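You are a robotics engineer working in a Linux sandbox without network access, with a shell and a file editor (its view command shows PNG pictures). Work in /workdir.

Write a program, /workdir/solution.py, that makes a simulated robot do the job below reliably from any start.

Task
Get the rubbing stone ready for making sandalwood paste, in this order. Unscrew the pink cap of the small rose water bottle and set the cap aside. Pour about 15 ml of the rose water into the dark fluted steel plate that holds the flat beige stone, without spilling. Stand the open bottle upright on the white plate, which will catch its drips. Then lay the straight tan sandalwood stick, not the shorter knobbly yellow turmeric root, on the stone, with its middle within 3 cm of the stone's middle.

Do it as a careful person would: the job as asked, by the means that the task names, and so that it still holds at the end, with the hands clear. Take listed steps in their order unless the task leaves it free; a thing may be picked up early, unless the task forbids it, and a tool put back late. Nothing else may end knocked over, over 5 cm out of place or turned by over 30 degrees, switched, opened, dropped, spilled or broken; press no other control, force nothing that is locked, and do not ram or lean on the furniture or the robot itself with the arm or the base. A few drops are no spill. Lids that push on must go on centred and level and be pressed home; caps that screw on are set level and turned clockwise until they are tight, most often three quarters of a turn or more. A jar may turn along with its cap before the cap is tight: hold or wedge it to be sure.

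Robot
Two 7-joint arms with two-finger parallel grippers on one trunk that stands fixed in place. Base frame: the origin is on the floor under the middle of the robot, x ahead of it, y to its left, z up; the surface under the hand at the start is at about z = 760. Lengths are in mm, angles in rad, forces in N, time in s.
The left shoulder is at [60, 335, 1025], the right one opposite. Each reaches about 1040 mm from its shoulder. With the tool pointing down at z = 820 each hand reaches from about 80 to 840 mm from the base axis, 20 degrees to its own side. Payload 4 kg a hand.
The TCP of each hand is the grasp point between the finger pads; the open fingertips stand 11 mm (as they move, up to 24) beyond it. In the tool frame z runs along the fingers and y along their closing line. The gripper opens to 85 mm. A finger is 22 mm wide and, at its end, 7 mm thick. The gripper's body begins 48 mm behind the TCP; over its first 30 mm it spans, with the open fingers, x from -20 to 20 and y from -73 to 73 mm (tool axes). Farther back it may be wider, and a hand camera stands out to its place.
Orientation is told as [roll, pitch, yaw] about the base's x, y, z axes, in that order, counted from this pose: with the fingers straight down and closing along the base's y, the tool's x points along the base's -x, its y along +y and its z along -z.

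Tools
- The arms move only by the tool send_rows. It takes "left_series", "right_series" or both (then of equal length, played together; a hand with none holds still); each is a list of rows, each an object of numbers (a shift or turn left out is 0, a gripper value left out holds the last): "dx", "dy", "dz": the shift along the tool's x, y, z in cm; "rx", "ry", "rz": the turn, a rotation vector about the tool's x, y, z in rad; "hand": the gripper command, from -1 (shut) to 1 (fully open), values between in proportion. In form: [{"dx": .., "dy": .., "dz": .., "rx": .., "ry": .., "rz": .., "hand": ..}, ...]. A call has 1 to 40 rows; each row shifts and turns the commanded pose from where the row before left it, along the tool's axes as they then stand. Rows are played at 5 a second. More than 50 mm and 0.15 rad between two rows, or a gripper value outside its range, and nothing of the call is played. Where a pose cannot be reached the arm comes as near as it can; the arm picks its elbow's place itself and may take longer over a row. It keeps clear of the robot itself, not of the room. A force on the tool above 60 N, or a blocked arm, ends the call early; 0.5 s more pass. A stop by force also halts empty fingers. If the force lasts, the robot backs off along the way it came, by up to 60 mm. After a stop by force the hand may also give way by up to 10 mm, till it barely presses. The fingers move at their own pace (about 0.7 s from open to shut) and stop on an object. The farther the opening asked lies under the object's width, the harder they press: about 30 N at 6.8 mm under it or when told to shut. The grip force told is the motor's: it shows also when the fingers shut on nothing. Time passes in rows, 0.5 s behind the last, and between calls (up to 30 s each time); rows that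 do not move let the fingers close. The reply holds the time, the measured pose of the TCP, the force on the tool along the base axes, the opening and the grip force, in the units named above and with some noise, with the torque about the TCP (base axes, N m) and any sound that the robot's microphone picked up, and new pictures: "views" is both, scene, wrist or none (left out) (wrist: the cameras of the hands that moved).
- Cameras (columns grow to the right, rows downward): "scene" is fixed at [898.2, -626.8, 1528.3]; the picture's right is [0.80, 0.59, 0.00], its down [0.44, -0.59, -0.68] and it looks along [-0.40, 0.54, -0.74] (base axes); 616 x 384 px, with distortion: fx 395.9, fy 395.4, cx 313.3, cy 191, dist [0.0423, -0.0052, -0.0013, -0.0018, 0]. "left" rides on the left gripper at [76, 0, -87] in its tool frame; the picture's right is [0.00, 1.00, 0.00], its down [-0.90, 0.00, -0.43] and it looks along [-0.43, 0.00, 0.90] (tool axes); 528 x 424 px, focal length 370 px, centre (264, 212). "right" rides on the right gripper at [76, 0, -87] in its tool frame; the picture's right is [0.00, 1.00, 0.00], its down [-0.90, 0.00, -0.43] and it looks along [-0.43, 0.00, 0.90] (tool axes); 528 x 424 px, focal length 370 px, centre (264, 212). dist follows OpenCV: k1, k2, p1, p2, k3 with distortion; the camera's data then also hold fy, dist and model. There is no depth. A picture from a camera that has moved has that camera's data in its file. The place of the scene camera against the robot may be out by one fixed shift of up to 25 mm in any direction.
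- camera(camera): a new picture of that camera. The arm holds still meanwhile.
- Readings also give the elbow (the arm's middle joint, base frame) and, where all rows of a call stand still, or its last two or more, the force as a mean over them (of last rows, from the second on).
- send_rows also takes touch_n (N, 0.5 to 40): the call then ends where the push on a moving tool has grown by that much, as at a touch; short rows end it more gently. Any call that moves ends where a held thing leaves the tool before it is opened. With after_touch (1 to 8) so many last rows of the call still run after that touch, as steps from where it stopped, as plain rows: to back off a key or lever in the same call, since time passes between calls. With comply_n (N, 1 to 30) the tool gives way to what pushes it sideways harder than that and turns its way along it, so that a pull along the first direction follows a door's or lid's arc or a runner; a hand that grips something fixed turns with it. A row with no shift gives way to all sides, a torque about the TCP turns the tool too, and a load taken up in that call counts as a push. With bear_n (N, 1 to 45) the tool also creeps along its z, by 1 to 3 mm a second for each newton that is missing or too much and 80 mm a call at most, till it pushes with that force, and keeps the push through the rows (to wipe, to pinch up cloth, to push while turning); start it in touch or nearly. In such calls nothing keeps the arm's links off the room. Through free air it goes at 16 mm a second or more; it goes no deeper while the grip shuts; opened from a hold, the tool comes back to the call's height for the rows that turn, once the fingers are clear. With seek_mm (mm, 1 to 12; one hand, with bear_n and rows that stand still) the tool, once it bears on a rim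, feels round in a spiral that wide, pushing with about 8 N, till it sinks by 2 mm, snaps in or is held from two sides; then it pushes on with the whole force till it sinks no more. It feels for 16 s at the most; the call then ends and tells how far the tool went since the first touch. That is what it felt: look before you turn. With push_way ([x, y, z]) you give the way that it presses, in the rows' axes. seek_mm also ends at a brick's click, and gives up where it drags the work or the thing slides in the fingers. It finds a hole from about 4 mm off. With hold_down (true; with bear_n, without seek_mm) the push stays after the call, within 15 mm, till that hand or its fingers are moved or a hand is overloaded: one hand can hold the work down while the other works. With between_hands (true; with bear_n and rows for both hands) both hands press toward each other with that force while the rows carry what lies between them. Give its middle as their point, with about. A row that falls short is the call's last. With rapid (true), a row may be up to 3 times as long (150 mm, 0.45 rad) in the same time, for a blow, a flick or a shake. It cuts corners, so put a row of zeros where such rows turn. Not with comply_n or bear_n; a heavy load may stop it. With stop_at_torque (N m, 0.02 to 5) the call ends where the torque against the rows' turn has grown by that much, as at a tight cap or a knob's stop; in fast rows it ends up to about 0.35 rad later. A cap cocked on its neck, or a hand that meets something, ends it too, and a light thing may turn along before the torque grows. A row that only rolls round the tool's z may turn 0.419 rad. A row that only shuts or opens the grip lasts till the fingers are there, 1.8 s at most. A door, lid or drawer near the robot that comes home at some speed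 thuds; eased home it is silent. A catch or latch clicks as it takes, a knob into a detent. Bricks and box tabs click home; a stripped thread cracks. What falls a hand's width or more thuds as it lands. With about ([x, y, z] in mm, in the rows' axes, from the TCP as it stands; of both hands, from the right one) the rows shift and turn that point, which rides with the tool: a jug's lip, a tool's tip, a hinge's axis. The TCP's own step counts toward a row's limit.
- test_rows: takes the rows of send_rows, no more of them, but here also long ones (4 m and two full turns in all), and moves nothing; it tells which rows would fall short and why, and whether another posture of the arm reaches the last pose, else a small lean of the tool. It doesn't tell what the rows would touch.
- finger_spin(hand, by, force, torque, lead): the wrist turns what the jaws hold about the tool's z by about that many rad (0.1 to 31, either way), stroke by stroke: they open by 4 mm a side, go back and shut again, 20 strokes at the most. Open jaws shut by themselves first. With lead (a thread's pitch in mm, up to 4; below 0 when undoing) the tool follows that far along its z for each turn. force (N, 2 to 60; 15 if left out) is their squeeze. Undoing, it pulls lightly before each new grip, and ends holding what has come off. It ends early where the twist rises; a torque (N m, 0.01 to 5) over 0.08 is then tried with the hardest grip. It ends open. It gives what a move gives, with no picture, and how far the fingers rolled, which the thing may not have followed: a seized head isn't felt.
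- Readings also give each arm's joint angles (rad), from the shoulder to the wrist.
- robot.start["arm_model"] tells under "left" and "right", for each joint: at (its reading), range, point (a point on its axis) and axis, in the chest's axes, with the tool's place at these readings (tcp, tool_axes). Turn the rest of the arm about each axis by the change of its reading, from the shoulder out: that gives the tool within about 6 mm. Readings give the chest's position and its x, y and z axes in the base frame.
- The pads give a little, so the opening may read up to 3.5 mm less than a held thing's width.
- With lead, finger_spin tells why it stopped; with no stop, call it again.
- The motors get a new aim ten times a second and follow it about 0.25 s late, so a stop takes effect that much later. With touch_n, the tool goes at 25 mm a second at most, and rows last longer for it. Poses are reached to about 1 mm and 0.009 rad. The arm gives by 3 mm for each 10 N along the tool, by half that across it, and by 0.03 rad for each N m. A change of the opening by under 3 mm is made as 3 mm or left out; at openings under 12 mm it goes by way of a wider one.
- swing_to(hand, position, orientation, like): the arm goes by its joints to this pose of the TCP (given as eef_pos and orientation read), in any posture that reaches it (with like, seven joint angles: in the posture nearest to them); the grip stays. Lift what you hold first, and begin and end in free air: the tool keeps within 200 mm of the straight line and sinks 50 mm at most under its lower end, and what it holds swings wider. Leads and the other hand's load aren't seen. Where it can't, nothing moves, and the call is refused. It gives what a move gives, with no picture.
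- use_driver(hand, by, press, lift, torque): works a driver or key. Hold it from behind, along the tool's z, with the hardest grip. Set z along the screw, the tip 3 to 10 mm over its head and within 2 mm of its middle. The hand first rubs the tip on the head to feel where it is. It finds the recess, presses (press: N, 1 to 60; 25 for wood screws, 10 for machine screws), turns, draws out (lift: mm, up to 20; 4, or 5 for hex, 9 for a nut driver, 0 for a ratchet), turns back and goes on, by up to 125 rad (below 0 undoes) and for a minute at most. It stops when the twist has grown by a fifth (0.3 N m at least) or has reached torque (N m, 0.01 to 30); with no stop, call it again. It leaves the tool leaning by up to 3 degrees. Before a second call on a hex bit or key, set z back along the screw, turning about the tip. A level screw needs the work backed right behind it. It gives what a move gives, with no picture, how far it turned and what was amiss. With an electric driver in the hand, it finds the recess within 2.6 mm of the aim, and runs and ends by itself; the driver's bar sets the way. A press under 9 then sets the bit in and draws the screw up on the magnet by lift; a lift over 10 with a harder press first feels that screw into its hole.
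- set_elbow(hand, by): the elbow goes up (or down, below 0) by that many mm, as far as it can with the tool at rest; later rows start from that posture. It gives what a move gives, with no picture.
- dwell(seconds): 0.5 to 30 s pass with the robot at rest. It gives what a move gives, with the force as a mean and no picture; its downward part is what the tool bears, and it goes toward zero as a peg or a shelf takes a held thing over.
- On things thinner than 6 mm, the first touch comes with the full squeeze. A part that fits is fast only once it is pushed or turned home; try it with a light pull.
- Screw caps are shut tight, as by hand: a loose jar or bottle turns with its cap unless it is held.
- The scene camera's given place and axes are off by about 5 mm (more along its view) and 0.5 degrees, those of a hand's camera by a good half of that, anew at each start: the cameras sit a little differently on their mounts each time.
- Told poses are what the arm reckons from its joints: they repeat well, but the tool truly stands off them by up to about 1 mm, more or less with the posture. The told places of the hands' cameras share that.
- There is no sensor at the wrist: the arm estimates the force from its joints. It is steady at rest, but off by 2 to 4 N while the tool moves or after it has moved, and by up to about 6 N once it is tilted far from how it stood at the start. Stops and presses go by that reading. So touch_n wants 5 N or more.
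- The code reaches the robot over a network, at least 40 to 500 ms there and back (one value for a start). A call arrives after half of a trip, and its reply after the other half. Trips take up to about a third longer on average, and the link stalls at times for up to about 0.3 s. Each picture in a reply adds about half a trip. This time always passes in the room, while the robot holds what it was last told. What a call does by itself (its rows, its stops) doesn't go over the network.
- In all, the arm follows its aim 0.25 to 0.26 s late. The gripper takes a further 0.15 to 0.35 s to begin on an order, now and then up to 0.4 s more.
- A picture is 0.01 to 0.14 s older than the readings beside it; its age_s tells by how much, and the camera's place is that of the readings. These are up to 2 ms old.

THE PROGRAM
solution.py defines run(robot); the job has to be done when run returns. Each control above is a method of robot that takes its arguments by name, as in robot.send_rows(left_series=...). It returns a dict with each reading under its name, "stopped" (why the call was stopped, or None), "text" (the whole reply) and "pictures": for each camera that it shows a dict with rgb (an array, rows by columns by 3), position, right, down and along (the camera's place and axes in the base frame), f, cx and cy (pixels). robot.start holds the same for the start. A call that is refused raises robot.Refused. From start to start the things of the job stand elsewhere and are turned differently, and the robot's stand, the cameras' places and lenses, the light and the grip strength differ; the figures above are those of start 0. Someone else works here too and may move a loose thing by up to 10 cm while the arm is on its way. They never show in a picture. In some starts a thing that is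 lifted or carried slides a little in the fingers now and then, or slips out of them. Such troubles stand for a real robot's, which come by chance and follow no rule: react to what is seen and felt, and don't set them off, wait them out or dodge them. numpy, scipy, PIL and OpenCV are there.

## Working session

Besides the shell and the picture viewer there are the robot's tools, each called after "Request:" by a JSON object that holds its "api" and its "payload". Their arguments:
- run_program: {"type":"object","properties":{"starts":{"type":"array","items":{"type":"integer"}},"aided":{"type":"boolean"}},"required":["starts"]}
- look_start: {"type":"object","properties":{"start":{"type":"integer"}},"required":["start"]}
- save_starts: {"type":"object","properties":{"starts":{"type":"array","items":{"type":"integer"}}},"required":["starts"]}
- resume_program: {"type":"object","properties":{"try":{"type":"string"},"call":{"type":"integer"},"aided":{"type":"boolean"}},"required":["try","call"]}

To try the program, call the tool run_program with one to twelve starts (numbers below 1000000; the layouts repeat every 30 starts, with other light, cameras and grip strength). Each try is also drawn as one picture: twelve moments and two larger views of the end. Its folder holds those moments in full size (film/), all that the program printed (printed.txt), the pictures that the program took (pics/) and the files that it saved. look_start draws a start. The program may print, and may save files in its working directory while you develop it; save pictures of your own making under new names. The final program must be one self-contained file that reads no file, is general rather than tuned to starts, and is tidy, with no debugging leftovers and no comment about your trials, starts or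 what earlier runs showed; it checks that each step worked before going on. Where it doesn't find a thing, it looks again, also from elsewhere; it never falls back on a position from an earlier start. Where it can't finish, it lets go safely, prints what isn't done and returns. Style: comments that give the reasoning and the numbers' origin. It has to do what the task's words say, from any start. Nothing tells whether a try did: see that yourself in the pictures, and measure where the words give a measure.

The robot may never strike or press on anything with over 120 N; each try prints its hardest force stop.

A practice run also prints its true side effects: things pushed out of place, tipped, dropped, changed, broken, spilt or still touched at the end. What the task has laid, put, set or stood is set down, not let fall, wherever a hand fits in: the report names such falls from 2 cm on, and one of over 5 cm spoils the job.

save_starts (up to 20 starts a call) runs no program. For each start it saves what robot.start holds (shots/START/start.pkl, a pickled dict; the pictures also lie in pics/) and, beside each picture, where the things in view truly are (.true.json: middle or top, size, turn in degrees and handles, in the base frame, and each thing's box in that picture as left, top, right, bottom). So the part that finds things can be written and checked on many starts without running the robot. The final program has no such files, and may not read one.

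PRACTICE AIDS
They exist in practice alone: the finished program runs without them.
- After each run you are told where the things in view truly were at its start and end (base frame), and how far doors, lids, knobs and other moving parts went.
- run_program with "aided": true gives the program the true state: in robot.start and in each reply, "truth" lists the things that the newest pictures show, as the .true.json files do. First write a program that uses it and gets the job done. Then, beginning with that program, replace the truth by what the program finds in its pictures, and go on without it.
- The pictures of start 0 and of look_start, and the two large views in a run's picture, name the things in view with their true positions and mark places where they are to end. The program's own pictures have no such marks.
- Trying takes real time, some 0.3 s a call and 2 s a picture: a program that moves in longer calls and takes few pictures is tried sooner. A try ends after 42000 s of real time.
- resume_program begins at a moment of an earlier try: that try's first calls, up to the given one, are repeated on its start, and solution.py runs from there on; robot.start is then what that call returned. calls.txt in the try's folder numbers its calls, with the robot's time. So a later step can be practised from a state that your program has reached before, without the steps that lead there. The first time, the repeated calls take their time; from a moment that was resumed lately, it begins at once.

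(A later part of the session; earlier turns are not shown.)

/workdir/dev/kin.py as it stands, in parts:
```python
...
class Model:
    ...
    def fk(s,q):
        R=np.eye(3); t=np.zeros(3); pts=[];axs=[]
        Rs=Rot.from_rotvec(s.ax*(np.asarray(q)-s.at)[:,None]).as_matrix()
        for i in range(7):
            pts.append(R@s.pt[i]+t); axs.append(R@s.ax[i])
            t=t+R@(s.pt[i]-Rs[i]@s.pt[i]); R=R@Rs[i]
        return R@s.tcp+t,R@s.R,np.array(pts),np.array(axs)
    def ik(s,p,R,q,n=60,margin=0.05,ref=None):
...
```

```bash
cd /workdir && cat > dev/lib0.py <<'EOF'
import numpy as np, cv2
from scipy.spatial.transform import Rotation as Rot
np.set_printoptions(precision=3,suppress=True,linewidth=160)
R0=np.diag([-1.,1,-1]); UP=np.array([0,0,1.]); rad=np.radians
def unit(v): v=np.asarray(v,float); return v/np.linalg.norm(v)
def rot(axis,a): return Rot.from_rotvec(unit(axis)*a).as_matrix()
def side_R(az,dip):
    z=np.array([np.cos(az)*np.cos(dip),np.sin(az)*np.cos(dip),-np.sin(dip)])
    x=np.array([np.cos(az)*np.sin(dip),np.sin(az)*np.sin(dip),np.cos(dip)])
    return np.column_stack([x,np.cross(z,x),z])
def down_R(yaw): return rot([0,0,1],yaw)@R0
def to_R(o): return Rot.from_euler('xyz',o).as_matrix()@R0
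def to_o(R): return [float(a) for a in Rot.from_matrix(R@R0.T).as_euler('xyz')]
CAM=np.array([76.,0,-87]); CAM_TILT=np.arcsin(0.43)
def cam_pose(eye,az,dip):
    R=side_R(az,dip-CAM_TILT); return np.asarray(eye,float)-R@CAM,R
class Arm:
    def __init__(s,robot,name):
        s.robot=robot; s.name=name; s.read(robot.start); s.sync()
    def read(s,r):
        n=s.name; s.r=r
        s.mp=np.array(r[n+'_eef_pos']); s.mR=to_R(r[n+'_orientation']); s.q=np.array(r[n+'_joint angles'])
        s.width=r[n+'_grip_width']; s.F=np.array(r[n+'_ft_force']); s.gf=r[n+'_grip_force']
    def sync(s): s.p=s.mp.copy(); s.R=s.mR.copy()
    def rows(s,poses,hand=None):
        out=[]; p,R=s.p,s.R
        for pp,RR in poses:
            d=R.T@(pp-p)/10; w=Rot.from_matrix(R.T@RR).as_rotvec()
            row=dict(dx=d[0],dy=d[1],dz=d[2],rx=w[0],ry=w[1],rz=w[2])
            if hand is not None: row['hand']=hand
            out.append({k:float(v) for k,v in row.items()}); p,R=pp,RR
        return out
    def play(s,poses,hand=None,tag='',**kw):
        for i in range(0,len(poses),40):
            ch=poses[i:i+40]
            k=dict(kw)
            if i+40<len(poses): k.pop('views',None)
            r=s.robot.send_rows(**{s.name+'_series':s.rows(ch,hand)},**k)
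            s.read(r); s.p,s.R=ch[-1]
            print(tag,s.name,'t',r['time'],'err',s.mp-s.p,Rot.from_matrix(s.mR@s.R.T).as_rotvec(),'F',s.F,'w',s.width,s.gf,'q',s.q,r['stopped'])
            if r['stopped']: s.sync(); print(r['text']); break
        return r
    def line(s,p,R=None,step=35,astep=0.12):
        R=s.R if R is None else R; p=np.asarray(p,float)
        w=Rot.from_matrix(R@s.R.T).as_rotvec()
        n=max(1,int(np.ceil(max(np.linalg.norm(p-s.p)/step,np.linalg.norm(w)/astep))))
        return [(s.p+(p-s.p)*k/n,Rot.from_rotvec(w*k/n).as_matrix()@s.R) for k in range(1,n+1)]
    def go(s,p,R=None,step=35,astep=0.12,hand=None,still=0,**kw):
        L=s.line(p,R,step,astep); L+=[L[-1]]*still
        return s.play(L,hand,**kw)
    def grip(s,hand,**kw): return s.play([(s.p,s.R)],hand,**kw)
    def swing(s,p,R,like=None):
        k={} if like is None else dict(like=[float(a) for a in like])
        r=s.robot.swing_to(hand=s.name,position=[float(a) for a in p],orientation=to_o(R),**k)
        s.read(r); s.p=np.array(p,float); s.R=R
        print('swing',s.name,'t',r['time'],'err',s.mp-s.p,Rot.from_matrix(s.mR@s.R.T).as_rotvec(),'q',s.q,r['stopped'])
        return r
    def shot(s,cam=None):
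        r=s.robot.camera(camera=cam or s.name); return r['pictures'][cam or s.name]
def truth(r,name,near=None):
    T=r['truth']; T=T['things'] if isinstance(T,dict) else T
    return [t for t in T if t['name']==name]
EOF
cat > dev/e1.py <<'EOF'
def run(robot):
    print(robot.start['truth'])
    L=Arm(robot,'left'); Rr=Arm(robot,'right')
    b=np.array(truth(robot.start,'rose water bottle')[0]['centre'])
    L.go(*cam_pose([620,220,1250],0,rad(90)),views='wrist')
    Rr.go(*cam_pose([620,-200,1250],0,rad(90)),views='wrist')
    R=side_R(rad(-70),rad(10)); g=np.array([b[0],b[1],815.])
    L.go(g-R[:,2]*130+UP*150,R)
    r=L.go(g-R[:,2]*130,R,views='both',still=2)
    L.go(g-R[:,2]*60,R,views='wrist',still=2)
    L.go(g,R,step=15,views='wrist',still=2)
    r=L.grip(-1,views='wrist'); print(r['text']); print(r['truth'])
    L.go(g+UP*30,step=10)
    R=side_R(rad(-90),rad(10))
    r=L.go([520,40,900],R,step=25,views='both',still=2)
    Rr.go(*cam_pose([520,-220,1100],rad(90),rad(30)))
    r=Rr.go(*cam_pose([520,-170,960],rad(90),rad(20)),views='both',still=2)
    r=Rr.go(*cam_pose([520,-130,960],rad(90),rad(25)),views='wrist',still=2)
    print(r['truth'])
EOF
cat dev/lib0.py dev/e1.py > solution.py
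```

```text
(no output)
```

Request:
{"api": "run_program", "payload": {"starts": [0], "aided": true}}

```text
start 0: the program ran to its end; ended at 31 s after 12 calls; force stops 0; side effects: none; picture: runs/002_start0/film.png
truly, at the start (base frame, mm): rose water bottle middle [626.0, 113.0, 821.0], turned -29.0 degrees; fluted steel plate middle [775.0, 199.0, 771.0], turned -90.0 degrees; side plate middle [523.0, -346.0, 770.0], turned 84.0 degrees; sandalwood stick middle [845.0, 17.0, 768.0], turned 0.0 degrees; rubbing stone top [768.0, 191.0, 775.0], turned -90.0 degrees; lid middle [626.0, 113.0, 878.0], turned -29.0 degrees; face-pack spatula middle [745.0, -136.0, 764.0], turned 7.0 degrees; small steel bowl middle [745.0, -55.0, 775.0], turned -90.0 degrees; teaspoon middle [755.0, -185.0, 767.0], turned -4.0 degrees; lid middle [800.0, -270.0, 800.0], turned -90.0 degrees; little glass jar middle [800.0, -270.0, 781.0], turned -90.0 degrees; right table drawer middle [577.0, -115.0, 645.0], slid to 0.0 (shut 0.0, open 300.0); sponge middle [760.0, -430.0, 776.0]
truly, at the end (base frame, mm): rose water bottle middle [626.0, 113.0, 821.0], turned -29.0 degrees; fluted steel plate middle [775.0, 199.0, 771.0], turned -90.0 degrees; side plate middle [523.0, -346.0, 770.0], turned 84.0 degrees; sandalwood stick middle [845.0, 17.0, 768.0], turned 0.0 degrees; rubbing stone top [768.0, 191.0, 775.0], turned -90.0 degrees; lid middle [626.0, 113.0, 878.0], turned -29.0 degrees; small steel bowl middle [745.0, -55.0, 775.0], turned -90.0 degrees; rubbing stone middle [775.0, 192.0, 769.0], turned -90.0 degrees; face-pack spatula middle [745.0, -136.0, 764.0], turned 7.0 degrees; almond middle [695.0, 414.0, 764.0], turned -50.0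 degrees; teaspoon middle [755.0, -185.0, 767.0], turned -4.0 degrees; wide steel bowl middle [745.0, 475.0, 776.0], turned -90.0 degrees; lid middle [800.0, -270.0, 800.0], turned -90.0 degrees; little glass jar middle [800.0, -270.0, 781.0], turned -90.0 degrees; almond middle [700.0, 561.0, 764.0], turned 30.0 degrees; turmeric root middle [865.0, 500.0, 767.0], turned -25.0 degrees
truly, parts that move: right table drawer slides from 0 (shut) to 300 (open) mm: 0 at the start, 0 to 0 on the way, 0 at the end
.5 -1.1  2.3] w 85.1 0.0 q [-0.75   1.662 -1.11   1.682 -0.527  0.78   2.358] None
 right t 30.4 err [ 0.2   -0.117  0.488] [ 0.003 -0.001  0.006] F [ 1.5 -1.2  2.4] w 85.1 0.0 q [-0.684  1.62  -1.119  1.707 -0.538  0.67   2.344] None
[{'name': 'rose water bottle', 'centre': [626.0, 113.0, 821.0], 'size': [42.0, 42.0, 123.0], 'yaw': -29.0, 'tilt': 0, 'foot_top_z': [760.0, 883.0]}, {'name': 'fluted steel plate', 'centre': [775.0, 199.0, 771.0], 'size': [181.0, 181.0, 22.0], 'yaw': -90.0, 'tilt': 0, 'foot_top_z': [760.0, 782.0]}, {'name': 'side plate', 'centre': [523.0, -346.0, 770.0], 'size': [200.0, 197.0, 20.0], 'yaw': 84.0, 'tilt': 0, 'foot_top_z': [760.0, 780.0]}, {'name': 'sandalwood stick', 'centre': [845.0, 17.0, 768.0], 'size': [85.0, 19.0, 17.0], 'yaw': 0.0, 'tilt': 0, 'foot_top_z': [760.0, 777.0]}, {'name': 'rubbing stone', 'top': [768.0, 191.0, 775.0], 'size': [80.0, 80.0], 'yaw': -90.0}, {'name': 'lid', 'centre': [626.0, 113.0, 878.0], 'size': [27.0, 27.0, 16.0], 'yaw': -29.0, 'tilt': 0, 'foot_top_z': [870.0, 886.0]}, {'name': 'small steel bowl', 'centre': [745.0, -55.0, 775.0], 'size': [80.0, 80.0, 31.0], 'yaw': -90.0, 'tilt': 0, 'foot_top_z': [760.0, 791.0]}, {'name': 'rubbing stone', 'centre': [775.0, 192.0, 769.0], 'size': [111.0, 122.0, 13.0], 'yaw':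 -90.0, 'tilt': 0, 'foot_top_z': [763.0, 775.0]}, {'name': 'face-pack spatula', 'centre': [745.0, -136.0, 764.0], 'size': [126.0, 23.0, 8.0], 'yaw': 7.0, 'tilt': 0, 'foot_top_z': [760.0, 768.0]}, {'name': 'almond', 'centre': [695.0, 414.0, 764.0], 'size': [25.0, 14.0, 8.0], 'yaw': -50.0, 'tilt': 14, 'foot_top_z': [758.0, 770.0]}, {'name': 'teaspoon', 'centre': [755.0, -185.0, 767.0], 'size': [140.0, 29.0, 14.0], 'yaw': -4.0, 'tilt': 0, 'foot_top_z': [760.0, 774.0], 'handles': [[736.0, -184.0, 767.0]]}, {'name': 'wide steel bowl', 'centre': [745.0, 475.0, 776.0], 'size': [100.0, 100.0, 32.0], 'yaw': -90.0, 'tilt': 0, 'foot_top_z': [760.0, 792.0]}, {'name': 'lid', 'centre': [800.0, -270.0, 800.0], 'size': [44.0, 44.0, 12.0], 'yaw': -90.0, 'tilt': 0, 'foot_top_z': [794.0, 806.0]}, {'name': 'little glass jar', 'centre': [800.0, -270.0, 781.0], 'size': [52.0, 52.0, 43.0], 'yaw': -90.0, 'tilt': 0, 'foot_top_z': [760.0, 803.0]}, {'name': 'almond', 'centre': [700.0, 561.0, 764.0], 'size': [25.0, 13.0, 8.0], 'yaw': 30.0, 'tilt': 15, 'foot_top_z': [758.0, 769.0]}, {'name': 'turmeric root', 'centre': [865.0, 500.0, 767.0], 'size': [54.0, 15.0, 13.0], 'yaw': -25.0, 'tilt': 0, 'foot_top_z': [760.0, 773.0]}]
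```

```bash
cd /workdir && ls runs/002_start0 runs/002_start0/pics; cut -c1-260 runs/002_start0/printed.txt | head -60; cat runs/002_start0/calls.txt | cut -c1-200
```

```text
runs/002_start0:
calls.txt
film
film.png
pics
printed.txt
solution.py

runs/002_start0/pics:
000_left.json
000_left.png
000_right.json
000_right.png
000_scene.json
000_scene.png
001_left.json
001_left.png
002_right.json
002_right.png
005_left.json
005_left.png
005_scene.json
005_scene.png
006_left.json
006_left.png
007_left.json
007_left.png
008_left.json
008_left.png
011_left.json
011_left.png
011_scene.json
011_scene.png
013_right.json
013_right.png
013_scene.json
013_scene.png
014_right.json
014_right.png
[{'name': 'rose water bottle', 'centre': [626.0, 113.0, 821.0], 'size': [42.0, 42.0, 123.0], 'yaw': -29.0, 'tilt': 0, 'foot_top_z': [760.0, 883.0]}, {'name': 'fluted steel plate', 'centre': [775.0, 199.0, 771.0], 'size': [181.0, 181.0, 22.0], 'yaw': -90.0, 'ti
 left t 3.0 err [-103.195  -24.5    -45.474] [-0.437  0.003  1.909] F [ 0.2 -0.2  0.7] w 85.1 0.1 q [-0.244  0.906 -1.826  1.37   1.138  2.047  3.061] None
 right t 9.4 err [-0.095  0.6    0.126] [ 0.    -0.002  0.002] F [ 1.1 -0.2 -0.2] w 85.1 0.0 q [ 0.185  0.253 -0.176  1.37   0.213  1.107 -0.4  ] None
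 left t 10.5 err [-97.513 -40.004  99.526] [-0.878  1.509  2.454] F [ 0.3 -0.6  1. ] w 85.1 0.2 q [-0.216  0.901 -1.796  1.4    1.157  2.051  3.061] None
 left t 12.2 err [ -57.813 -125.104  215.026] [-0.888  1.512  2.448] F [0.7 0.6 0.8] w 85.1 0.0 q [ 0.044  1.005 -1.681  1.206  1.306  2.047  3.063] None
 left t 14.4 err [-69.991 -42.925 160.281] [-0.888  1.512  2.448] F [ 0.8 -1.1  0.7] w 85.1 0.0 q [-0.04   1.019 -1.538  1.361  1.253  1.847  3.033] None
 left t 16.5 err [-80.3  26.4 113.4] [-0.888  1.512  2.448] F [0.4 0.1 2. ] w 85.1 0.0 q [-0.084  1.098 -1.499  1.456  1.314  1.763  2.993] None
 left t 18.6 err [-80.3  26.4 113.7] [-0.896  1.511  2.454] F [0.7 0.6 2.1] w 0.0 24.1 q [-0.082  1.098 -1.497  1.454  1.312  1.763  2.988] None
time: 18.6
left_eef_pos: [545.7, 139.4, 928.7]
left_orientation: [0.251, 0.162, -1.157]
left_ft_force: [0.7, 0.6, 2.1]
left_mean force: [0.63, 0.56, 2.13]
left_torque: [-0.45, 0.41, 0.11]
left_grip_width: 0.0
left_grip_force: 24.1
left_joint angles: [-0.082, 1.098, -1.497, 1.454, 1.312, 1.763, 2.988]
left_elbow: [428.9, 372.2, 1222.0]
right_eef_pos: [588.7, -199.9, 1139.0]
right_orientation: [0.0, 0.449, -3.136]
right_ft_force: [0.4, -0.4, -0.5]
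right_mean force: [0.49, -0.38, -0.58]
right_torque: [0.13, -0.14, 0.09]
right_grip_width: 85.1
right_grip_force: 0.0
right_joint angles: [0.183, 0.251, -0.176, 1.372, 0.211, 1.105, -0.396]
right_elbow: [163.0, -316.0, 1433.0]
left joints allow a turn about the tool's z of: [0.0, -6.283]
chest position: [-0.1, -0.1, 1024.6]
chest axes: [[1.0, 0.0, 0.0], [0.0, 1.0, 0.0], [0.0, 0.0, 1.0]]
[{'name': 'rose water bottle', 'centre': [626.0, 113.0, 821.0], 'size': [42.0, 42.0, 123.0], 'yaw': -29.0, 'tilt': 0, 'foot_top_z': [760.0, 883.0]}, {'name': 'fluted steel plate', 'centre': [775.0, 199.0, 771.0], 'size': [181.0, 181.0, 22.0], 'yaw': -90.0, 'ti
 left t 20.2 err [-92.8  52.4  93.4] [-0.899  1.512  2.451] F [ 1.1 -1.2  0.4] w 0.0 24.6 q [-0.157  1.063 -1.527  1.531  1.283  1.754  2.981] None
 left t 22.0 err [ 67.5 186.6  48.9] [-0.817  1.633  2.555] F [ 1.6 -2.1  0.7] w 0.0 24.2 q [-0.25   1.222 -1.735  1.616  1.637  1.951  3.06 ] None
 right t 26.7 err [ 0.5   -0.222  0.137] [ 0.002  0.001 -0.001] F [ 0.9 -1.6  2.3] w 85.1 0.1 q [-0.88   1.241 -1.171  1.737 -0.557  0.881  2.066] None
 right t 28.7 err [-0.1    0.454  0.065] [-0.002  0.001 -0.001] F [ 1.5 -1.1  2.3] w 85.1 0.0 q [-0.75   1.662 -1.11   1.682 -0.527  0.78   2.358] None
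 right t 30.4 err [ 0.2   -0.117  0.488] [ 0.003 -0.001  0.006] F [ 1.5 -1.2  2.4] w 85.1 0.0 q [-0.684  1.62  -1.119  1.707 -0.538  0.67   2.344] None
[{'name': 'rose water bottle', 'centre': [626.0, 113.0, 821.0], 'size': [42.0, 42.0, 123.0], 'yaw': -29.0, 'tilt': 0, 'foot_top_z': [760.0, 883.0]}, {'name': 'fluted steel plate', 'centre': [775.0, 199.0, 771.0], 'size': [181.0, 181.0, 22.0], 'yaw': -90.0, 'ti
1 3.0 s send_rows
2 9.4 s send_rows
3 10.5 s send_rows
4 12.2 s send_rows
5 14.4 s send_rows
6 16.5 s send_rows
7 18.6 s send_rows
8 20.2 s send_rows
9 22.0 s send_rows
10 26.7 s send_rows
11 28.7 s send_rows
12 30.4 s send_rows
```

View /workdir/runs/002_start0/film.png

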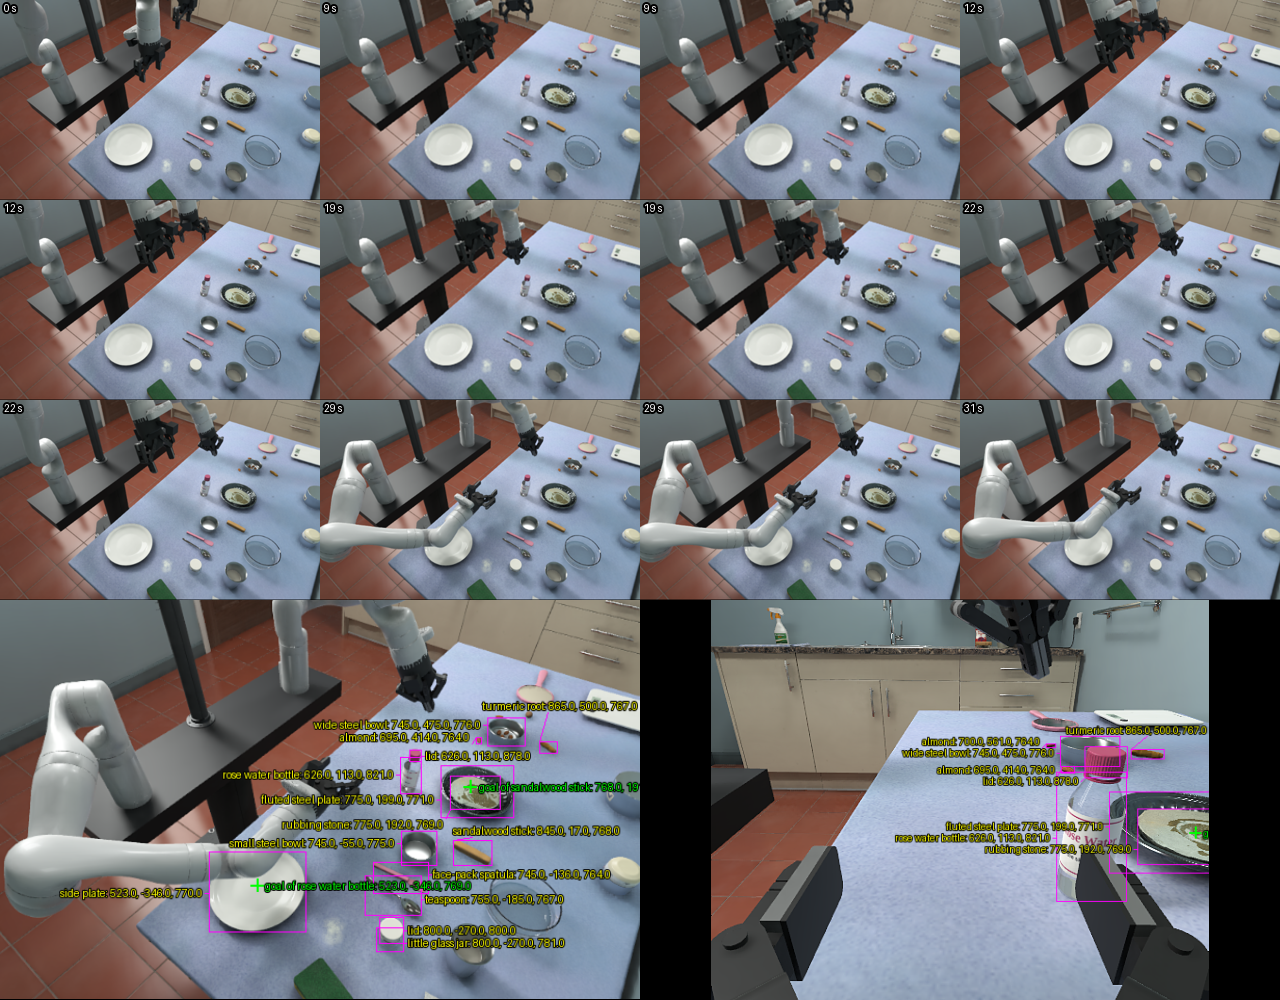

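```bash
cd /workdir && python3 -c "
import cv2,numpy as np
a=cv2.imread('runs/002_start0/pics/013_right.png');b=cv2.imread('runs/002_start0/pics/014_right.png');c=cv2.imread('runs/002_start0/pics/002_right.png')
z=lambda im:cv2.resize(im,None,fx=3.5,fy=3.5,interpolation=cv2.INTER_CUBIC)
A=z(a[140:340,330:450]);B=z(b[140:340,350:470])
C=np.zeros((700,528,3),np.uint8);C[:424]=c
cv2.imwrite('view/a.png',np.hstack([A,B,C]))
"
```

```text
(no output)
```

View /workdir/view/a.png

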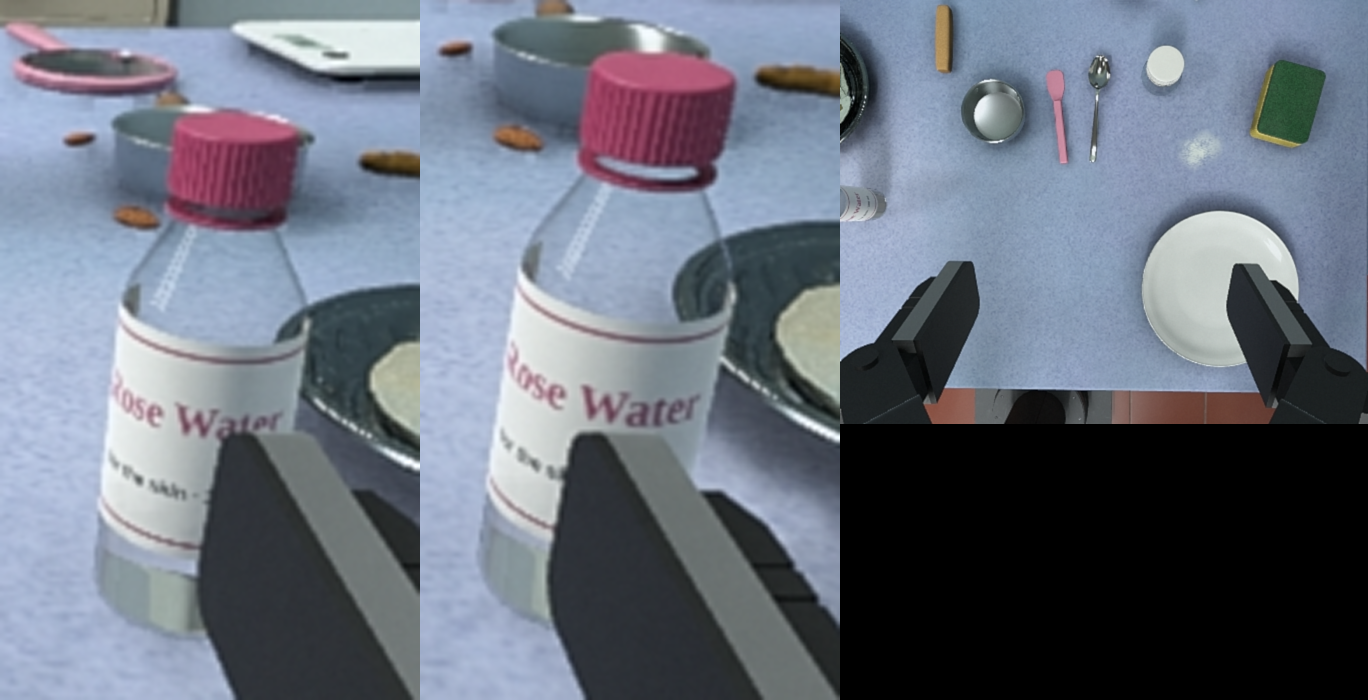

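```bash
cd /workdir && cat > dev/t1.py <<'EOF'
import sys; sys.path.insert(0,'dev')
from kin import *
np.set_printoptions(precision=2,suppress=True,linewidth=160)
st=pickle.load(open('shots/0/start.pkl','rb'))
ML=Model(st,'left'); M=Model(st,'right')
rng=np.random.default_rng(0)
def sols(M,p,R,n=60):
    out=[]
    for k in range(n):
        q,e=M.ik(np.array(p,float),R,rng.uniform(M.rng[:,0],M.rng[:,1])*0.8)
        if e<2e-3 and q[1]>0 and abs(q[2])<1.5:
            el=M.fk(q)[2][3]
            out.append((el[2],q,el))
    out.sort(key=lambda a:-a[0]); 
    return [o for o in out if o[1][5]<0][:1]+[o for o in out if o[1][5]>0][:1]
for p,azs in [((626,113,815),(45,70,90)),((399,4,815),(70,90,110)),((436,-104,815),(70,90,110)),((776,220,850),(30,50,70)),((401,-324,820),(70,90,110)),((613,-367,820),(45,70,90))]:
  for az in azs:
    print(p,az,*[f'{o[1]} el{o[2].round()}' for o in sols(M,p,side_R(np.radians(az),np.radians(15)))])
for p in [(626,113,894),(436,-104,894),(438,197,894)]:
  for yaw in (-180,-90,0,90):
    print('L',p,yaw,*[f'{o[1]} el{o[2].round()}' for o in sols(ML,p,down_R(np.radians(yaw)),30)])
EOF
python3 dev/t1.py
```

```text
(626, 113, 815) 45 [ 0.64  1.12  0.09  1.88  0.22 -1.19 -0.11] el[ 368. -108. 1206.] [ 0.45  1.14 -0.18  1.87 -2.92  1.14 -3.  ] el[ 406. -170. 1201.]
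(626, 113, 815) 70 [ 0.04  1.25 -0.48  1.62  1.12 -0.77 -0.06] el[ 458. -322. 1161.] [ 0.23  1.18 -0.16  1.63 -2.1   1.    2.93] el[ 439. -247. 1187.]
(626, 113, 815) 90 [ 0.17  1.28 -0.16  1.25  1.64 -1.11 -0.65] el[ 458. -269. 1147.] [ 0.42  1.28  0.34  1.27 -1.86  1.44  2.46] el[ 431. -169. 1141.]
(399, 4, 815) 70 [ 0.39  1.23  0.2   2.43  0.94 -1.77  0.29] el[ 429. -185. 1165.] [ 0.25  1.22  0.04  2.43 -2.19  1.63 -2.75] el[ 443. -236. 1170.]
(399, 4, 815) 90 [ 0.1   1.12 -0.01  2.14  1.44 -1.32  0.12] el[ 438. -299. 1207.] [-0.1   1.16 -0.27  2.14 -1.65  1.07 -2.99] el[ 441. -376. 1196.]
(399, 4, 815) 110 [ 0.2   1.13  0.12  1.81  1.79 -1.46 -0.18] el[ 435. -259. 1202.] [ 0.03  1.14 -0.12  1.8  -1.23  1.26  2.91] el[ 442. -322. 1201.]
(436, -104, 815) 70 [-0.19  1.16  0.01  2.32  1.34 -1.38  0.35] el[ 438. -410. 1191.] [ 0.23  1.26  0.54  2.34 -1.85  1.92 -2.93] el[ 452. -244. 1150.]
(436, -104, 815) 90 [-0.14  1.12  0.07  2.01  1.74 -1.38 -0.01] el[ 434. -388. 1209.] [-0.55  1.21 -0.49  2.   -1.13  0.88  2.97] el[ 392. -541. 1175.]
(436, -104, 815) 110 [-0.06  1.16  0.09  1.68  2.04 -1.52 -0.25] el[ 444. -357. 1194.] [-0.18  1.16 -0.09  1.67 -1.    1.39  2.82] el[ 439. -403. 1193.]
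(776, 220, 850) 30 [ 0.76  1.23  0.1   1.18 -0.33 -0.58  0.13] el[ 351.  -59. 1163.] [ 0.76  1.23  0.09  1.17  2.81  0.58 -3.  ] el[ 351.  -59. 1163.]
(776, 220, 850) 50 [ 0.55  1.25  0.01  1.14  0.56 -0.62 -0.4 ] el[ 402. -126. 1159.] [ 0.52  1.25 -0.07  1.14 -2.58  0.6   2.81] el[ 409. -137. 1158.]
(776, 220, 850) 70 [ 0.43  1.37  0.05  0.81  1.3  -0.82 -0.98] el[ 437. -164. 1110.] [ 0.25  1.42 -0.5   0.8  -1.36  0.58  2.18] el[ 464. -233. 1090.]
(401, -324, 820) 70 [-0.83  1.1   0.04  2.08  2.06 -1.32  0.05] el[ 310. -611. 1214.] [-1.09  1.15 -0.31  2.07 -0.91  1.05  3.  ] el[ 231. -673. 1200.]
(401, -324, 820) 90 [-0.83  1.14 -0.18  1.79  2.41 -1.36 -0.28] el[ 313. -616. 1202.] [-0.67  1.12  0.06  1.8  -0.86  1.5   3.  ] el[ 354. -570. 1206.]
(401, -324, 820) 110 [-0.3   1.22  0.43  1.54  2.29 -1.88 -0.02] el[ 436. -452. 1167.] [-0.83  1.25 -0.47  1.51 -0.35  1.49  2.57] el[ 325. -628. 1158.]
(613, -367, 820) 45 [-0.68  1.11 -0.07  1.88  1.48 -1.23 -0.14] el[ 351. -571. 1210.] [-1.08  1.28 -0.67  1.87 -1.38  0.69  2.97] el[ 244. -688. 1149.]
(613, -367, 820) 70 [-0.72  1.23 -0.18  1.4   2.06 -1.36 -0.56] el[ 355. -594. 1168.] [-0.39  1.24  0.41  1.42 -1.48  1.76  2.7 ] el[ 427. -487. 1157.]
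(613, -367, 820) 90 [-0.48  1.37  0.16  0.93  2.01 -1.85 -0.67] el[ 422. -527. 1108.] [-0.54  1.37  0.01  0.93 -1.01  1.78  2.44] el[ 409. -548. 1109.]
L (626, 113, 894) -180 [ 0.45  0.83  0.18  1.09  3.   -1.23  2.86] el[ 343.  201. 1308.] [ 0.51  0.84  0.32  1.09 -0.25  1.25 -0.21] el[ 336.  182. 1305.]
L (626, 113, 894) -90 [ 0.45  0.83  0.18  1.09  3.   -1.23  1.29] el[ 343.  201. 1308.] [ 0.3   0.84 -0.13  1.08  0.1   1.23 -2.  ] el[ 359.  242. 1308.]
L (626, 113, 894) 0 [ 0.45  0.83  0.18  1.09  3.   -1.23 -0.28] el[ 343.  201. 1308.] [ 0.54  0.84  0.38  1.1  -0.3   1.25  2.96] el[ 334.  173. 1303.]
L (626, 113, 894) 90 [ 0.45  0.83  0.18  1.09  3.   -1.23 -1.85] el[ 343.  201. 1308.] [ 0.35  0.83 -0.03  1.08  0.03  1.23  1.19] el[ 353.  229. 1309.]
L (436, -104, 894) -180 [ 0.95  0.75  0.18  1.25  3.   -1.16  2.38] el[ 232.   98. 1331.] [ 0.9   0.75  0.08  1.24 -0.06  1.15 -0.81] el[ 244.  109. 1332.]
L (436, -104, 894) -90 [ 0.95  0.75  0.18  1.25  3.   -1.16  0.81] el[ 232.   98. 1331.] [ 0.68  0.78 -0.34  1.23  0.26  1.17 -2.6 ] el[ 292.  148. 1325.]
L (436, -104, 894) 0 [ 0.95  0.75  0.18  1.25  3.   -1.16 -0.76] el[ 232.   98. 1331.] [ 1.11  0.78  0.5   1.25 -0.37  1.19  2.54] el[ 199.   65. 1321.]
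L (436, -104, 894) 90 [ 0.87  0.75  0.03  1.24 -0.02  1.15  0.73] el[ 250.  114. 1332.]
L (438, 197, 894) -180 [ 0.15  0.42 -0.25  1.88 -3.   -0.85  2.67] el[ 229.  310. 1409.] [ 0.15  0.42 -0.25  1.88  0.14  0.85 -0.47] el[ 229.  310. 1409.]
L (438, 197, 894) -90 [ 0.53  0.41  0.26  1.9   3.   -0.85  1.37] el[ 207.  250. 1411.] [ 0.31  0.4  -0.03  1.89  0.02  0.85 -1.92] el[ 219.  285. 1412.]
L (438, 197, 894) 0 [ 0.53  0.41  0.26  1.9   3.   -0.85 -0.2 ] el[ 207.  250. 1411.] [ 0.33  0.4  -0.01  1.89  0.    0.85  2.8 ] el[ 218.  281. 1412.]
L (438, 197, 894) 90 [ 0.53  0.41  0.26  1.9   3.   -0.85 -1.77] el[ 207.  250. 1410.] [ 0.48  0.4   0.2   1.9  -0.1   0.85  1.34] el[ 210.  258. 1411.]
```

```bash
cd /workdir && cat > dev/e2.py <<'EOF'
def run(robot):
    L=Arm(robot,'left'); H=Arm(robot,'right')
    b=np.array(truth(robot.start,'rose water bottle')[0]['centre'])
    az=rad(60); R=side_R(az,rad(10)); g=np.array([b[0],b[1],812.])
    a=np.array([np.cos(az),np.sin(az),0])
    H.swing(g-a*130+UP*170,R,[0.3,1.0,0,1.9,0.8,-1.2,0])
    H.go(g-a*130,R,views='wrist',still=2)
    H.go(g-a*65,R,views='wrist',still=2)
    H.go(g,R,step=15,views='wrist',still=2)
    r=H.grip(-1,views='both'); print(r['text'])
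    # left looks from the side
    p,Rl=cam_pose([b[0]-60,b[1]+200,1050],rad(-75),rad(35))
    L.swing(p,Rl,[0,1.0,0,1.9,1.3,-1.3,0])
    L.go(*cam_pose([b[0]-60,b[1]+230,930],rad(-75),rad(28)),views='wrist',still=2)
    L.go(p,Rl)
    Rc=down_R(rad(-120))
    L.swing([b[0],b[1],1020],Rc,[0.4,0.8,0,1.1,0,1.2,-1.4])
    L.go([b[0],b[1],950],hand=0.1,views='wrist',still=2)
    L.go([b[0],b[1],895],step=12,views='wrist',still=2)
    H.shot()
    r=L.grip(-1,views='wrist'); print(r['text'])
    H.shot()
    r=robot.finger_spin(hand='left',by=-12,force=40,torque=1.5,lead=-3); print(r['text'])
    L.read(r); L.sync()
    H.shot(); L.shot(); H.shot('scene')
EOF
cat dev/lib0.py dev/e2.py > solution.py
```

```text
(no output)
```

Request:
{"api": "run_program", "payload": {"starts": [0], "aided": true}}

```text
start 0: the program ran to its end; ended at 89 s after 18 calls; force stops 0; side effects: rose water is still touched; rose water/cap is still touched; picture: runs/003_start0/film.png
truly, at the start (base frame, mm): rose water bottle middle [626.0, 113.0, 821.0], turned -29.0 degrees; fluted steel plate middle [775.0, 199.0, 771.0], turned -90.0 degrees; side plate middle [523.0, -346.0, 770.0], turned 84.0 degrees; sandalwood stick middle [845.0, 17.0, 768.0], turned 0.0 degrees; rubbing stone top [768.0, 191.0, 775.0], turned -90.0 degrees; lid middle [626.0, 113.0, 878.0], turned -29.0 degrees; face-pack spatula middle [745.0, -136.0, 764.0], turned 7.0 degrees; small steel bowl middle [745.0, -55.0, 775.0], turned -90.0 degrees; teaspoon middle [755.0, -185.0, 767.0], turned -4.0 degrees; lid middle [800.0, -270.0, 800.0], turned -90.0 degrees; little glass jar middle [800.0, -270.0, 781.0], turned -90.0 degrees; right table drawer middle [577.0, -115.0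, 645.0], slid to 0.0 (shut 0.0, open 300.0); sponge middle [760.0, -430.0, 776.0]
truly, at the end (base frame, mm): rose water bottle middle [626.0, 113.0, 822.0], turned -29.0 degrees; fluted steel plate middle [775.0, 199.0, 771.0], turned -90.0 degrees; side plate middle [523.0, -346.0, 770.0], turned 84.0 degrees; sandalwood stick middle [845.0, 17.0, 768.0], turned 0.0 degrees; rubbing stone top [768.0, 191.0, 775.0], turned -90.0 degrees; lid middle [627.0, 113.0, 888.0], turned 60.0 degrees; rubbing stone middle [775.0, 192.0, 769.0], turned -90.0 degrees; small steel bowl middle [745.0, -55.0, 775.0], turned -90.0 degrees; face-pack spatula middle [745.0, -136.0, 764.0], turned 7.0 degrees; almond middle [695.0, 414.0, 764.0], turned -50.0 degrees; teaspoon middle [755.0, -185.0, 767.0], turned -4.0 degrees; wide steel bowl middle [745.0, 475.0, 776.0], turned -90.0 degrees; glass bowl middle [977.0, -64.0, 788.0], turned -90.0 degrees; lid middle [800.0, -270.0, 800.0], turned -90.0 degrees; little glass jar middle [800.0, -270.0, 781.0], turned -90.0 degrees
truly, parts that move: right table drawer slides from 0 (shut) to 300 (open) mm: 0 at the start, 0 to 0 on the way, 0 at the end; left table drawer slides from 0 (shut) to 300 (open) mm: 0 at the start, 0 to 0 on the way, 0 at the end
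2  -0.504] None
 left t 29.5 err [-0.526 -0.29  -0.23 ] [-0.001  0.001 -0.002] F [-1.2  3.   2. ] w 85.1 0.0 q [-0.405  1.244  0.119  1.56   1.721 -1.693 -0.318] None
 left t 31.3 err [-0.349  0.118 -0.342] [ 0.003  0.006 -0.002] F [-1.4  2.2 -0.1] w 85.1 0.1 q [-0.34   0.909  0.152  1.702  1.745 -1.613 -0.511] None
swing left t 41.5 err [ 0.1  0.3 -0.3] [-0.002 -0.003  0.   ] q [ 0.363  0.763  0.002  0.808 -0.002  1.567 -1.41 ] None
 left t 43.1 err [ 0.1 -0.1  0.1] [ 0.001  0.002 -0.001] F [ 0.  -0.1  0.7] w 47.1 0.1 q [ 0.365  0.789  0.003  0.981 -0.003  1.374 -1.408] None
 left t 45.4 err [-0.4  0.3  0.1] [ 0.001  0.002 -0.001] F [1.1 0.1 1.3] w 47.1 0.1 q [ 0.367  0.827  0.007  1.084 -0.005  1.232 -1.407] None
 left t 47.5 err [-0.2  0.3  0.4] [ 0.     0.    -0.001] F [1.5 0.4 1.6] w 26.5 29.9 q [ 0.367  0.827  0.007  1.084 -0.005  1.232 -1.407] None
time: 47.5
left_eef_pos: [625.8, 113.3, 895.4]
left_orientation: [0.0, 0.0, -2.095]
left_ft_force: [1.5, 0.4, 1.6]
left_mean force: [1.33, 0.19, 1.47]
left_torque: [0.04, 0.34, 0.01]
left_grip_width: 26.5
left_grip_force: 29.9
left_joint angles: [0.367, 0.827, 0.007, 1.084, -0.005, 1.232, -1.407]
left_elbow: [351.0, 224.0, 1310.2]
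right_eef_pos: [625.9, 113.3, 812.4]
right_orientation: [0.01, 1.396, -2.084]
right_ft_force: [0.5, -1.4, 0.6]
right_mean force: [0.6, -1.38, 0.56]
right_torque: [-0.07, -0.45, 0.53]
right_grip_width: 41.6
right_grip_force: 30.0
right_joint angles: [0.316, 1.215, -0.131, 1.747, 0.703, -1.176, -0.021]
right_elbow: [435.8, -212.9, 1172.1]
left joints allow a turn about the tool's z of: [5.061, -1.92]
chest position: [-0.1, -0.1, 1024.6]
chest axes: [[1.0, 0.0, 0.0], [0.0, 1.0, 0.0], [0.0, 0.0, 1.0]]
time: 87.2
left_eef_pos: [626.4, 112.4, 905.7]
left_orientation: [-0.002, -0.002, -0.525]
left_ft_force: [0.8, -0.4, 0.1]
left_torque: [-0.24, 0.4, -0.41]
left_grip_width: 26.5
left_grip_force: 29.7
left_joint angles: [0.581, 0.843, 0.485, 1.082, -0.372, 1.295, -2.756]
left_elbow: [327.9, 161.0, 1301.9]
right_eef_pos: [625.9, 113.1, 812.5]
right_orientation: [0.01, 1.394, -2.084]
right_ft_force: [1.2, -0.5, 1.9]
right_torque: [-0.23, -0.29, 0.46]
right_grip_width: 41.6
right_grip_force: 30.0
right_joint angles: [0.316, 1.215, -0.133, 1.747, 0.703, -1.176, -0.021]
right_elbow: [436.0, -213.0, 1173.1]
chest position: [-0.1, -0.1, 1024.6]
chest axes: [[1.0, 0.0, 0.0], [0.0, 1.0, 0.0], [0.0, 0.0, 1.0]]
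fingers rolled: -7.854
strokes: 4
stopped: it has come off its thread and is still held
```

```bash
cd /workdir; ls runs runs/003_start0/pics | grep -v json; cat runs/003_start0/calls.txt | cut -c1-100; head -12 runs/003_start0/printed.txt | cut -c1-200
cat > dev/mont.py <<'EOF'
import sys,cv2,numpy as np,glob
# usage: mont.py out cols scale files...
out,cols,sc=sys.argv[1],int(sys.argv[2]),float(sys.argv[3])
ims=[]
for f in sys.argv[4:]:
    im=cv2.imread(f); im=cv2.resize(im,None,fx=sc,fy=sc,interpolation=cv2.INTER_AREA if sc<1 else cv2.INTER_CUBIC)
    cv2.putText(im,f.split('/')[-1][:-4],(4,14),0,0.45,(0,255,255),1); ims.append(im)
h=max(i.shape[0] for i in ims); w=max(i.shape[1] for i in ims)
rows=(len(ims)+cols-1)//cols
C=np.zeros((rows*h,cols*w,3),np.uint8)
for k,i in enumerate(ims): C[k//cols*h:k//cols*h+i.shape[0],k%cols*w:k%cols*w+i.shape[1]]=i
cv2.imwrite(out,C)
EOF
python3 dev/mont.py view/a.png 3 0.85 $(ls runs/003_start0/pics/*.png | grep -v '/000_' | grep -v scene)
```

```text
runs:
002_start0
003_start0

runs/003_start0/pics:
000_left.png
000_right.png
000_scene.png
003_right.png
004_right.png
005_right.png
007_right.png
007_scene.png
010_left.png
014_left.png
015_left.png
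016_right.png
017_left.png
019_right.png
022_right.png
023_left.png
024_scene.png
1 8.9 s swing_to
2 11.2 s send_rows
3 12.9 s send_rows
4 15.2 s send_rows
5 17.0 s send_rows
6 27.5 s swing_to
7 29.5 s send_rows
8 31.3 s send_rows
9 41.5 s swing_to
10 43.1 s send_rows
11 45.4 s send_rows
12 45.9 s camera
13 47.5 s send_rows
14 47.9 s camera
15 87.2 s finger_spin
16 87.5 s camera
17 88.0 s camera
18 88.5 s camera
swing right t 8.9 err [ 0.1   -0.017 -0.3  ] [-0.003  0.001 -0.004] q [ 0.138  0.723 -0.066  2.171  0.908 -1.201 -0.169] None
 right t 11.2 err [-0.1    0.183 -0.2  ] [-0.003  0.001 -0.004] F [-0.3 -0.4  2.4] w 85.1 0.0 q [ 0.152  1.199 -0.045  2.063  0.853 -1.438  0.12 ] None
 right t 12.9 err [ 0.2   -0.108  0.2  ] [-0.001 -0.001  0.001] F [0.6 0.2 3.3] w 85.1 0.0 q [ 0.232  1.199 -0.101  1.915  0.768 -1.307  0.051] None
 right t 15.2 err [-0.1  0.3  0.1] [-0.003 -0.     0.002] F [ 0.7 -1.   0.8] w 85.1 0.1 q [ 0.318  1.215 -0.131  1.747  0.703 -1.176 -0.021] None
 right t 17.0 err [0.  0.2 0.4] [-0.001 -0.001  0.001] F [ 0.8 -1.1  0.7] w 41.6 29.5 q [ 0.316  1.215 -0.131  1.747  0.703 -1.176 -0.021] None
time: 17.0
left_eef_pos: [422.8, 179.8, 1066.3]
left_orientation: [0.0, 0.0, 0.0]
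left_ft_force: [-0.5, 0.3, 0.9]
left_mean force: [-0.61, 0.32, 0.88]
left_torque: [-0.09, -0.06, -0.07]
left_grip_width: 85.1
```

View /workdir/view/a.png

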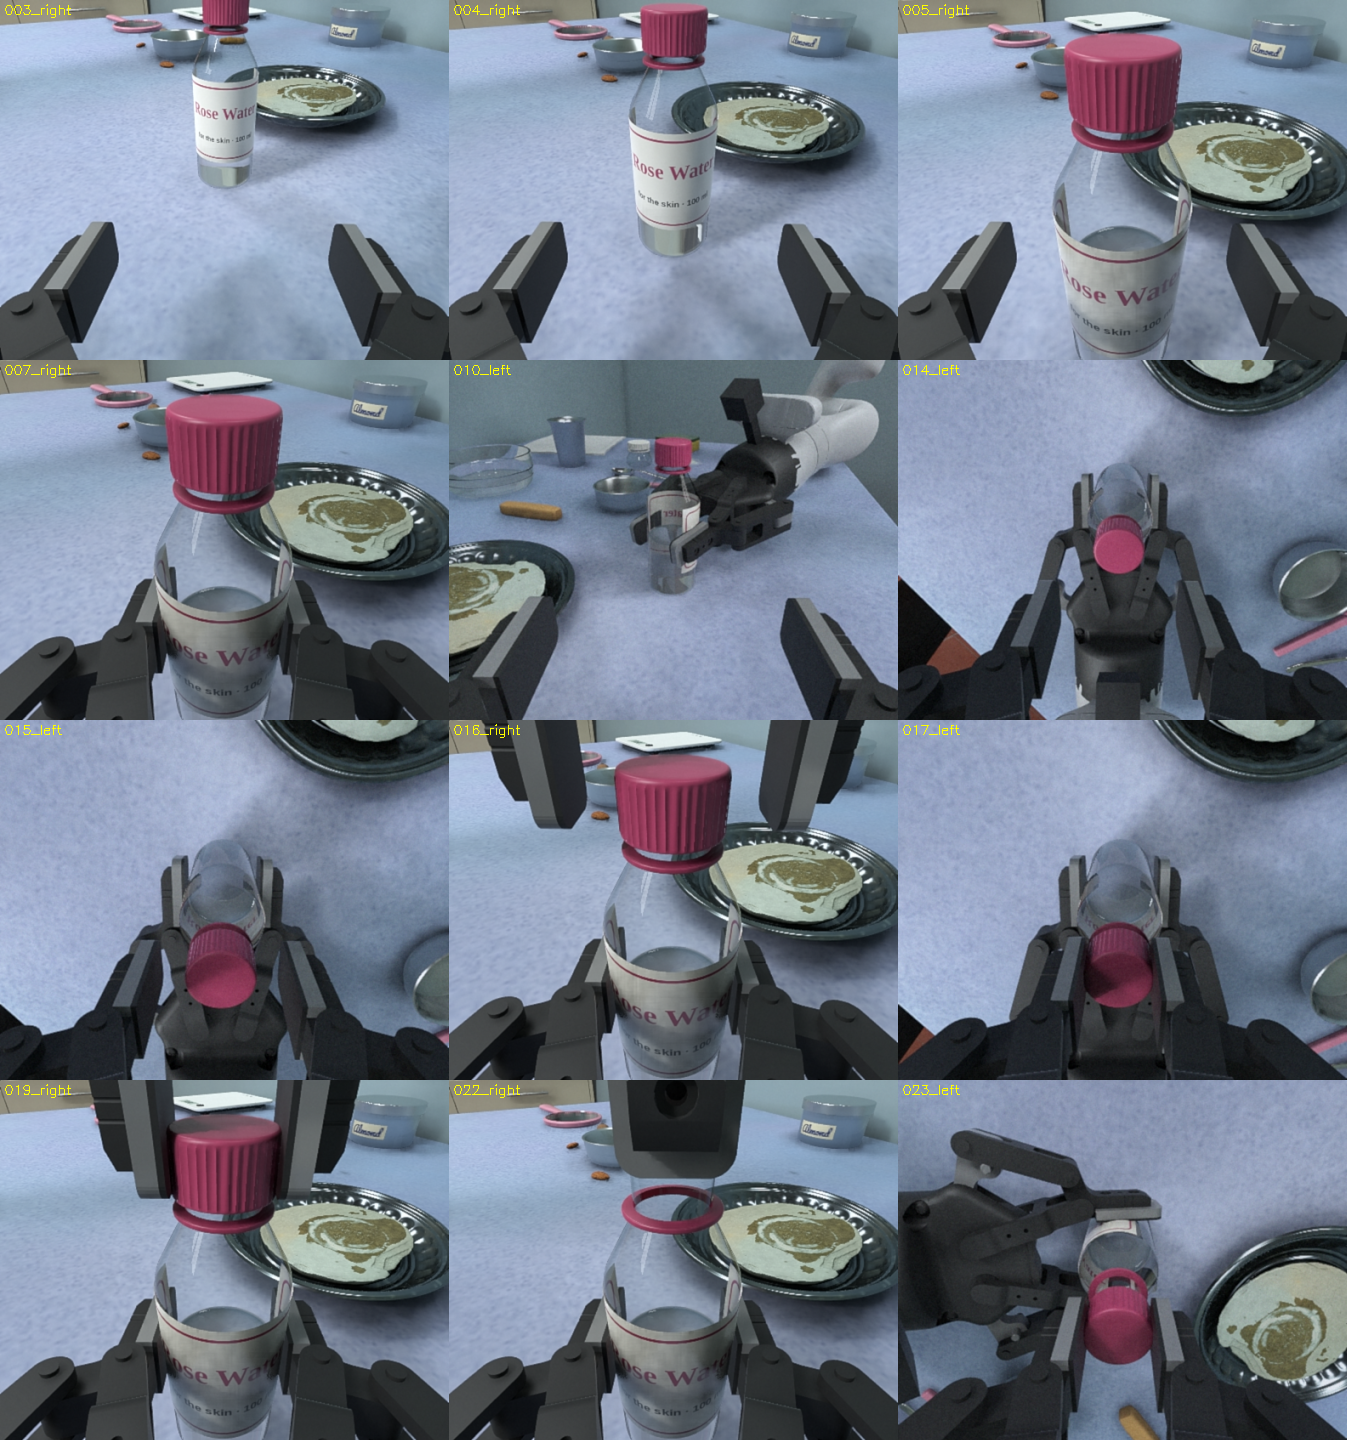

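```bash
cd /workdir && cat > dev/e3.py <<'EOF'
def run(robot):
    L=Arm(robot,'left'); H=Arm(robot,'right')
    L.go(L.p+UP*60,step=15)
    L.go([480,380,900],down_R(rad(-120)))
    L.go([480,380,800]); L.go([480,380,786],step=5)
    L.grip(0.2); L.go([480,380,1050])
    p,Rl=cam_pose([540,230,1060],rad(-90),rad(15))
    L.swing(p+[0,60,0],Rl,[0,1.0,0,1.9,1.3,-1.3,0]); L.go(p,Rl)
    dip=rad(10)
    def station():
        H.go([560,40,H.p[2]],side_R(rad(80),dip),step=25)
        H.go([540,40,1040],side_R(rad(90),dip),step=25,still=4)
        L.shot(); H.shot()
        H.go([560,40,900],side_R(rad(80),dip),step=25)
    H.go(H.p+UP*60,step=10)
    station()
    az=rad(50); Ru=side_R(az,dip); m=Ru.T@(UP*71)
    mouth=np.array([765,185,860.])
    def pose(a):
        R=Ru@rot([0,0,1],a); z=mouth[2]+100*max(0,1-abs(a)/rad(70))
        return np.array([mouth[0],mouth[1],z])-R@m,R
    H.go(*pose(0),step=25)
    cur=0
    def roll(a,step,**kw):
        nonlocal cur
        n=max(1,int(np.ceil(abs(a-cur)/step)))
        P=[pose(rad(cur+(a-cur)*k/n)) for k in range(1,n+1)]; cur=a
        u=P[-1][1]@m/71
        return H.play(P+[P[-1]]*3,tag='roll %.1f tilt %.1f'%(a,np.degrees(np.arccos(u[2]))),**kw)
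    roll(50,5,views='wrist')
    for a in (60,65,70,74,78,80,82,84,86,88):
        r=roll(a,1,views='both')
        if 'sound' in r['text']: print(r['text'][-200:])
    roll(0,5,views='both')
    station()
EOF
cat dev/lib0.py dev/e3.py > solution.py
```

```text
(no output)
```

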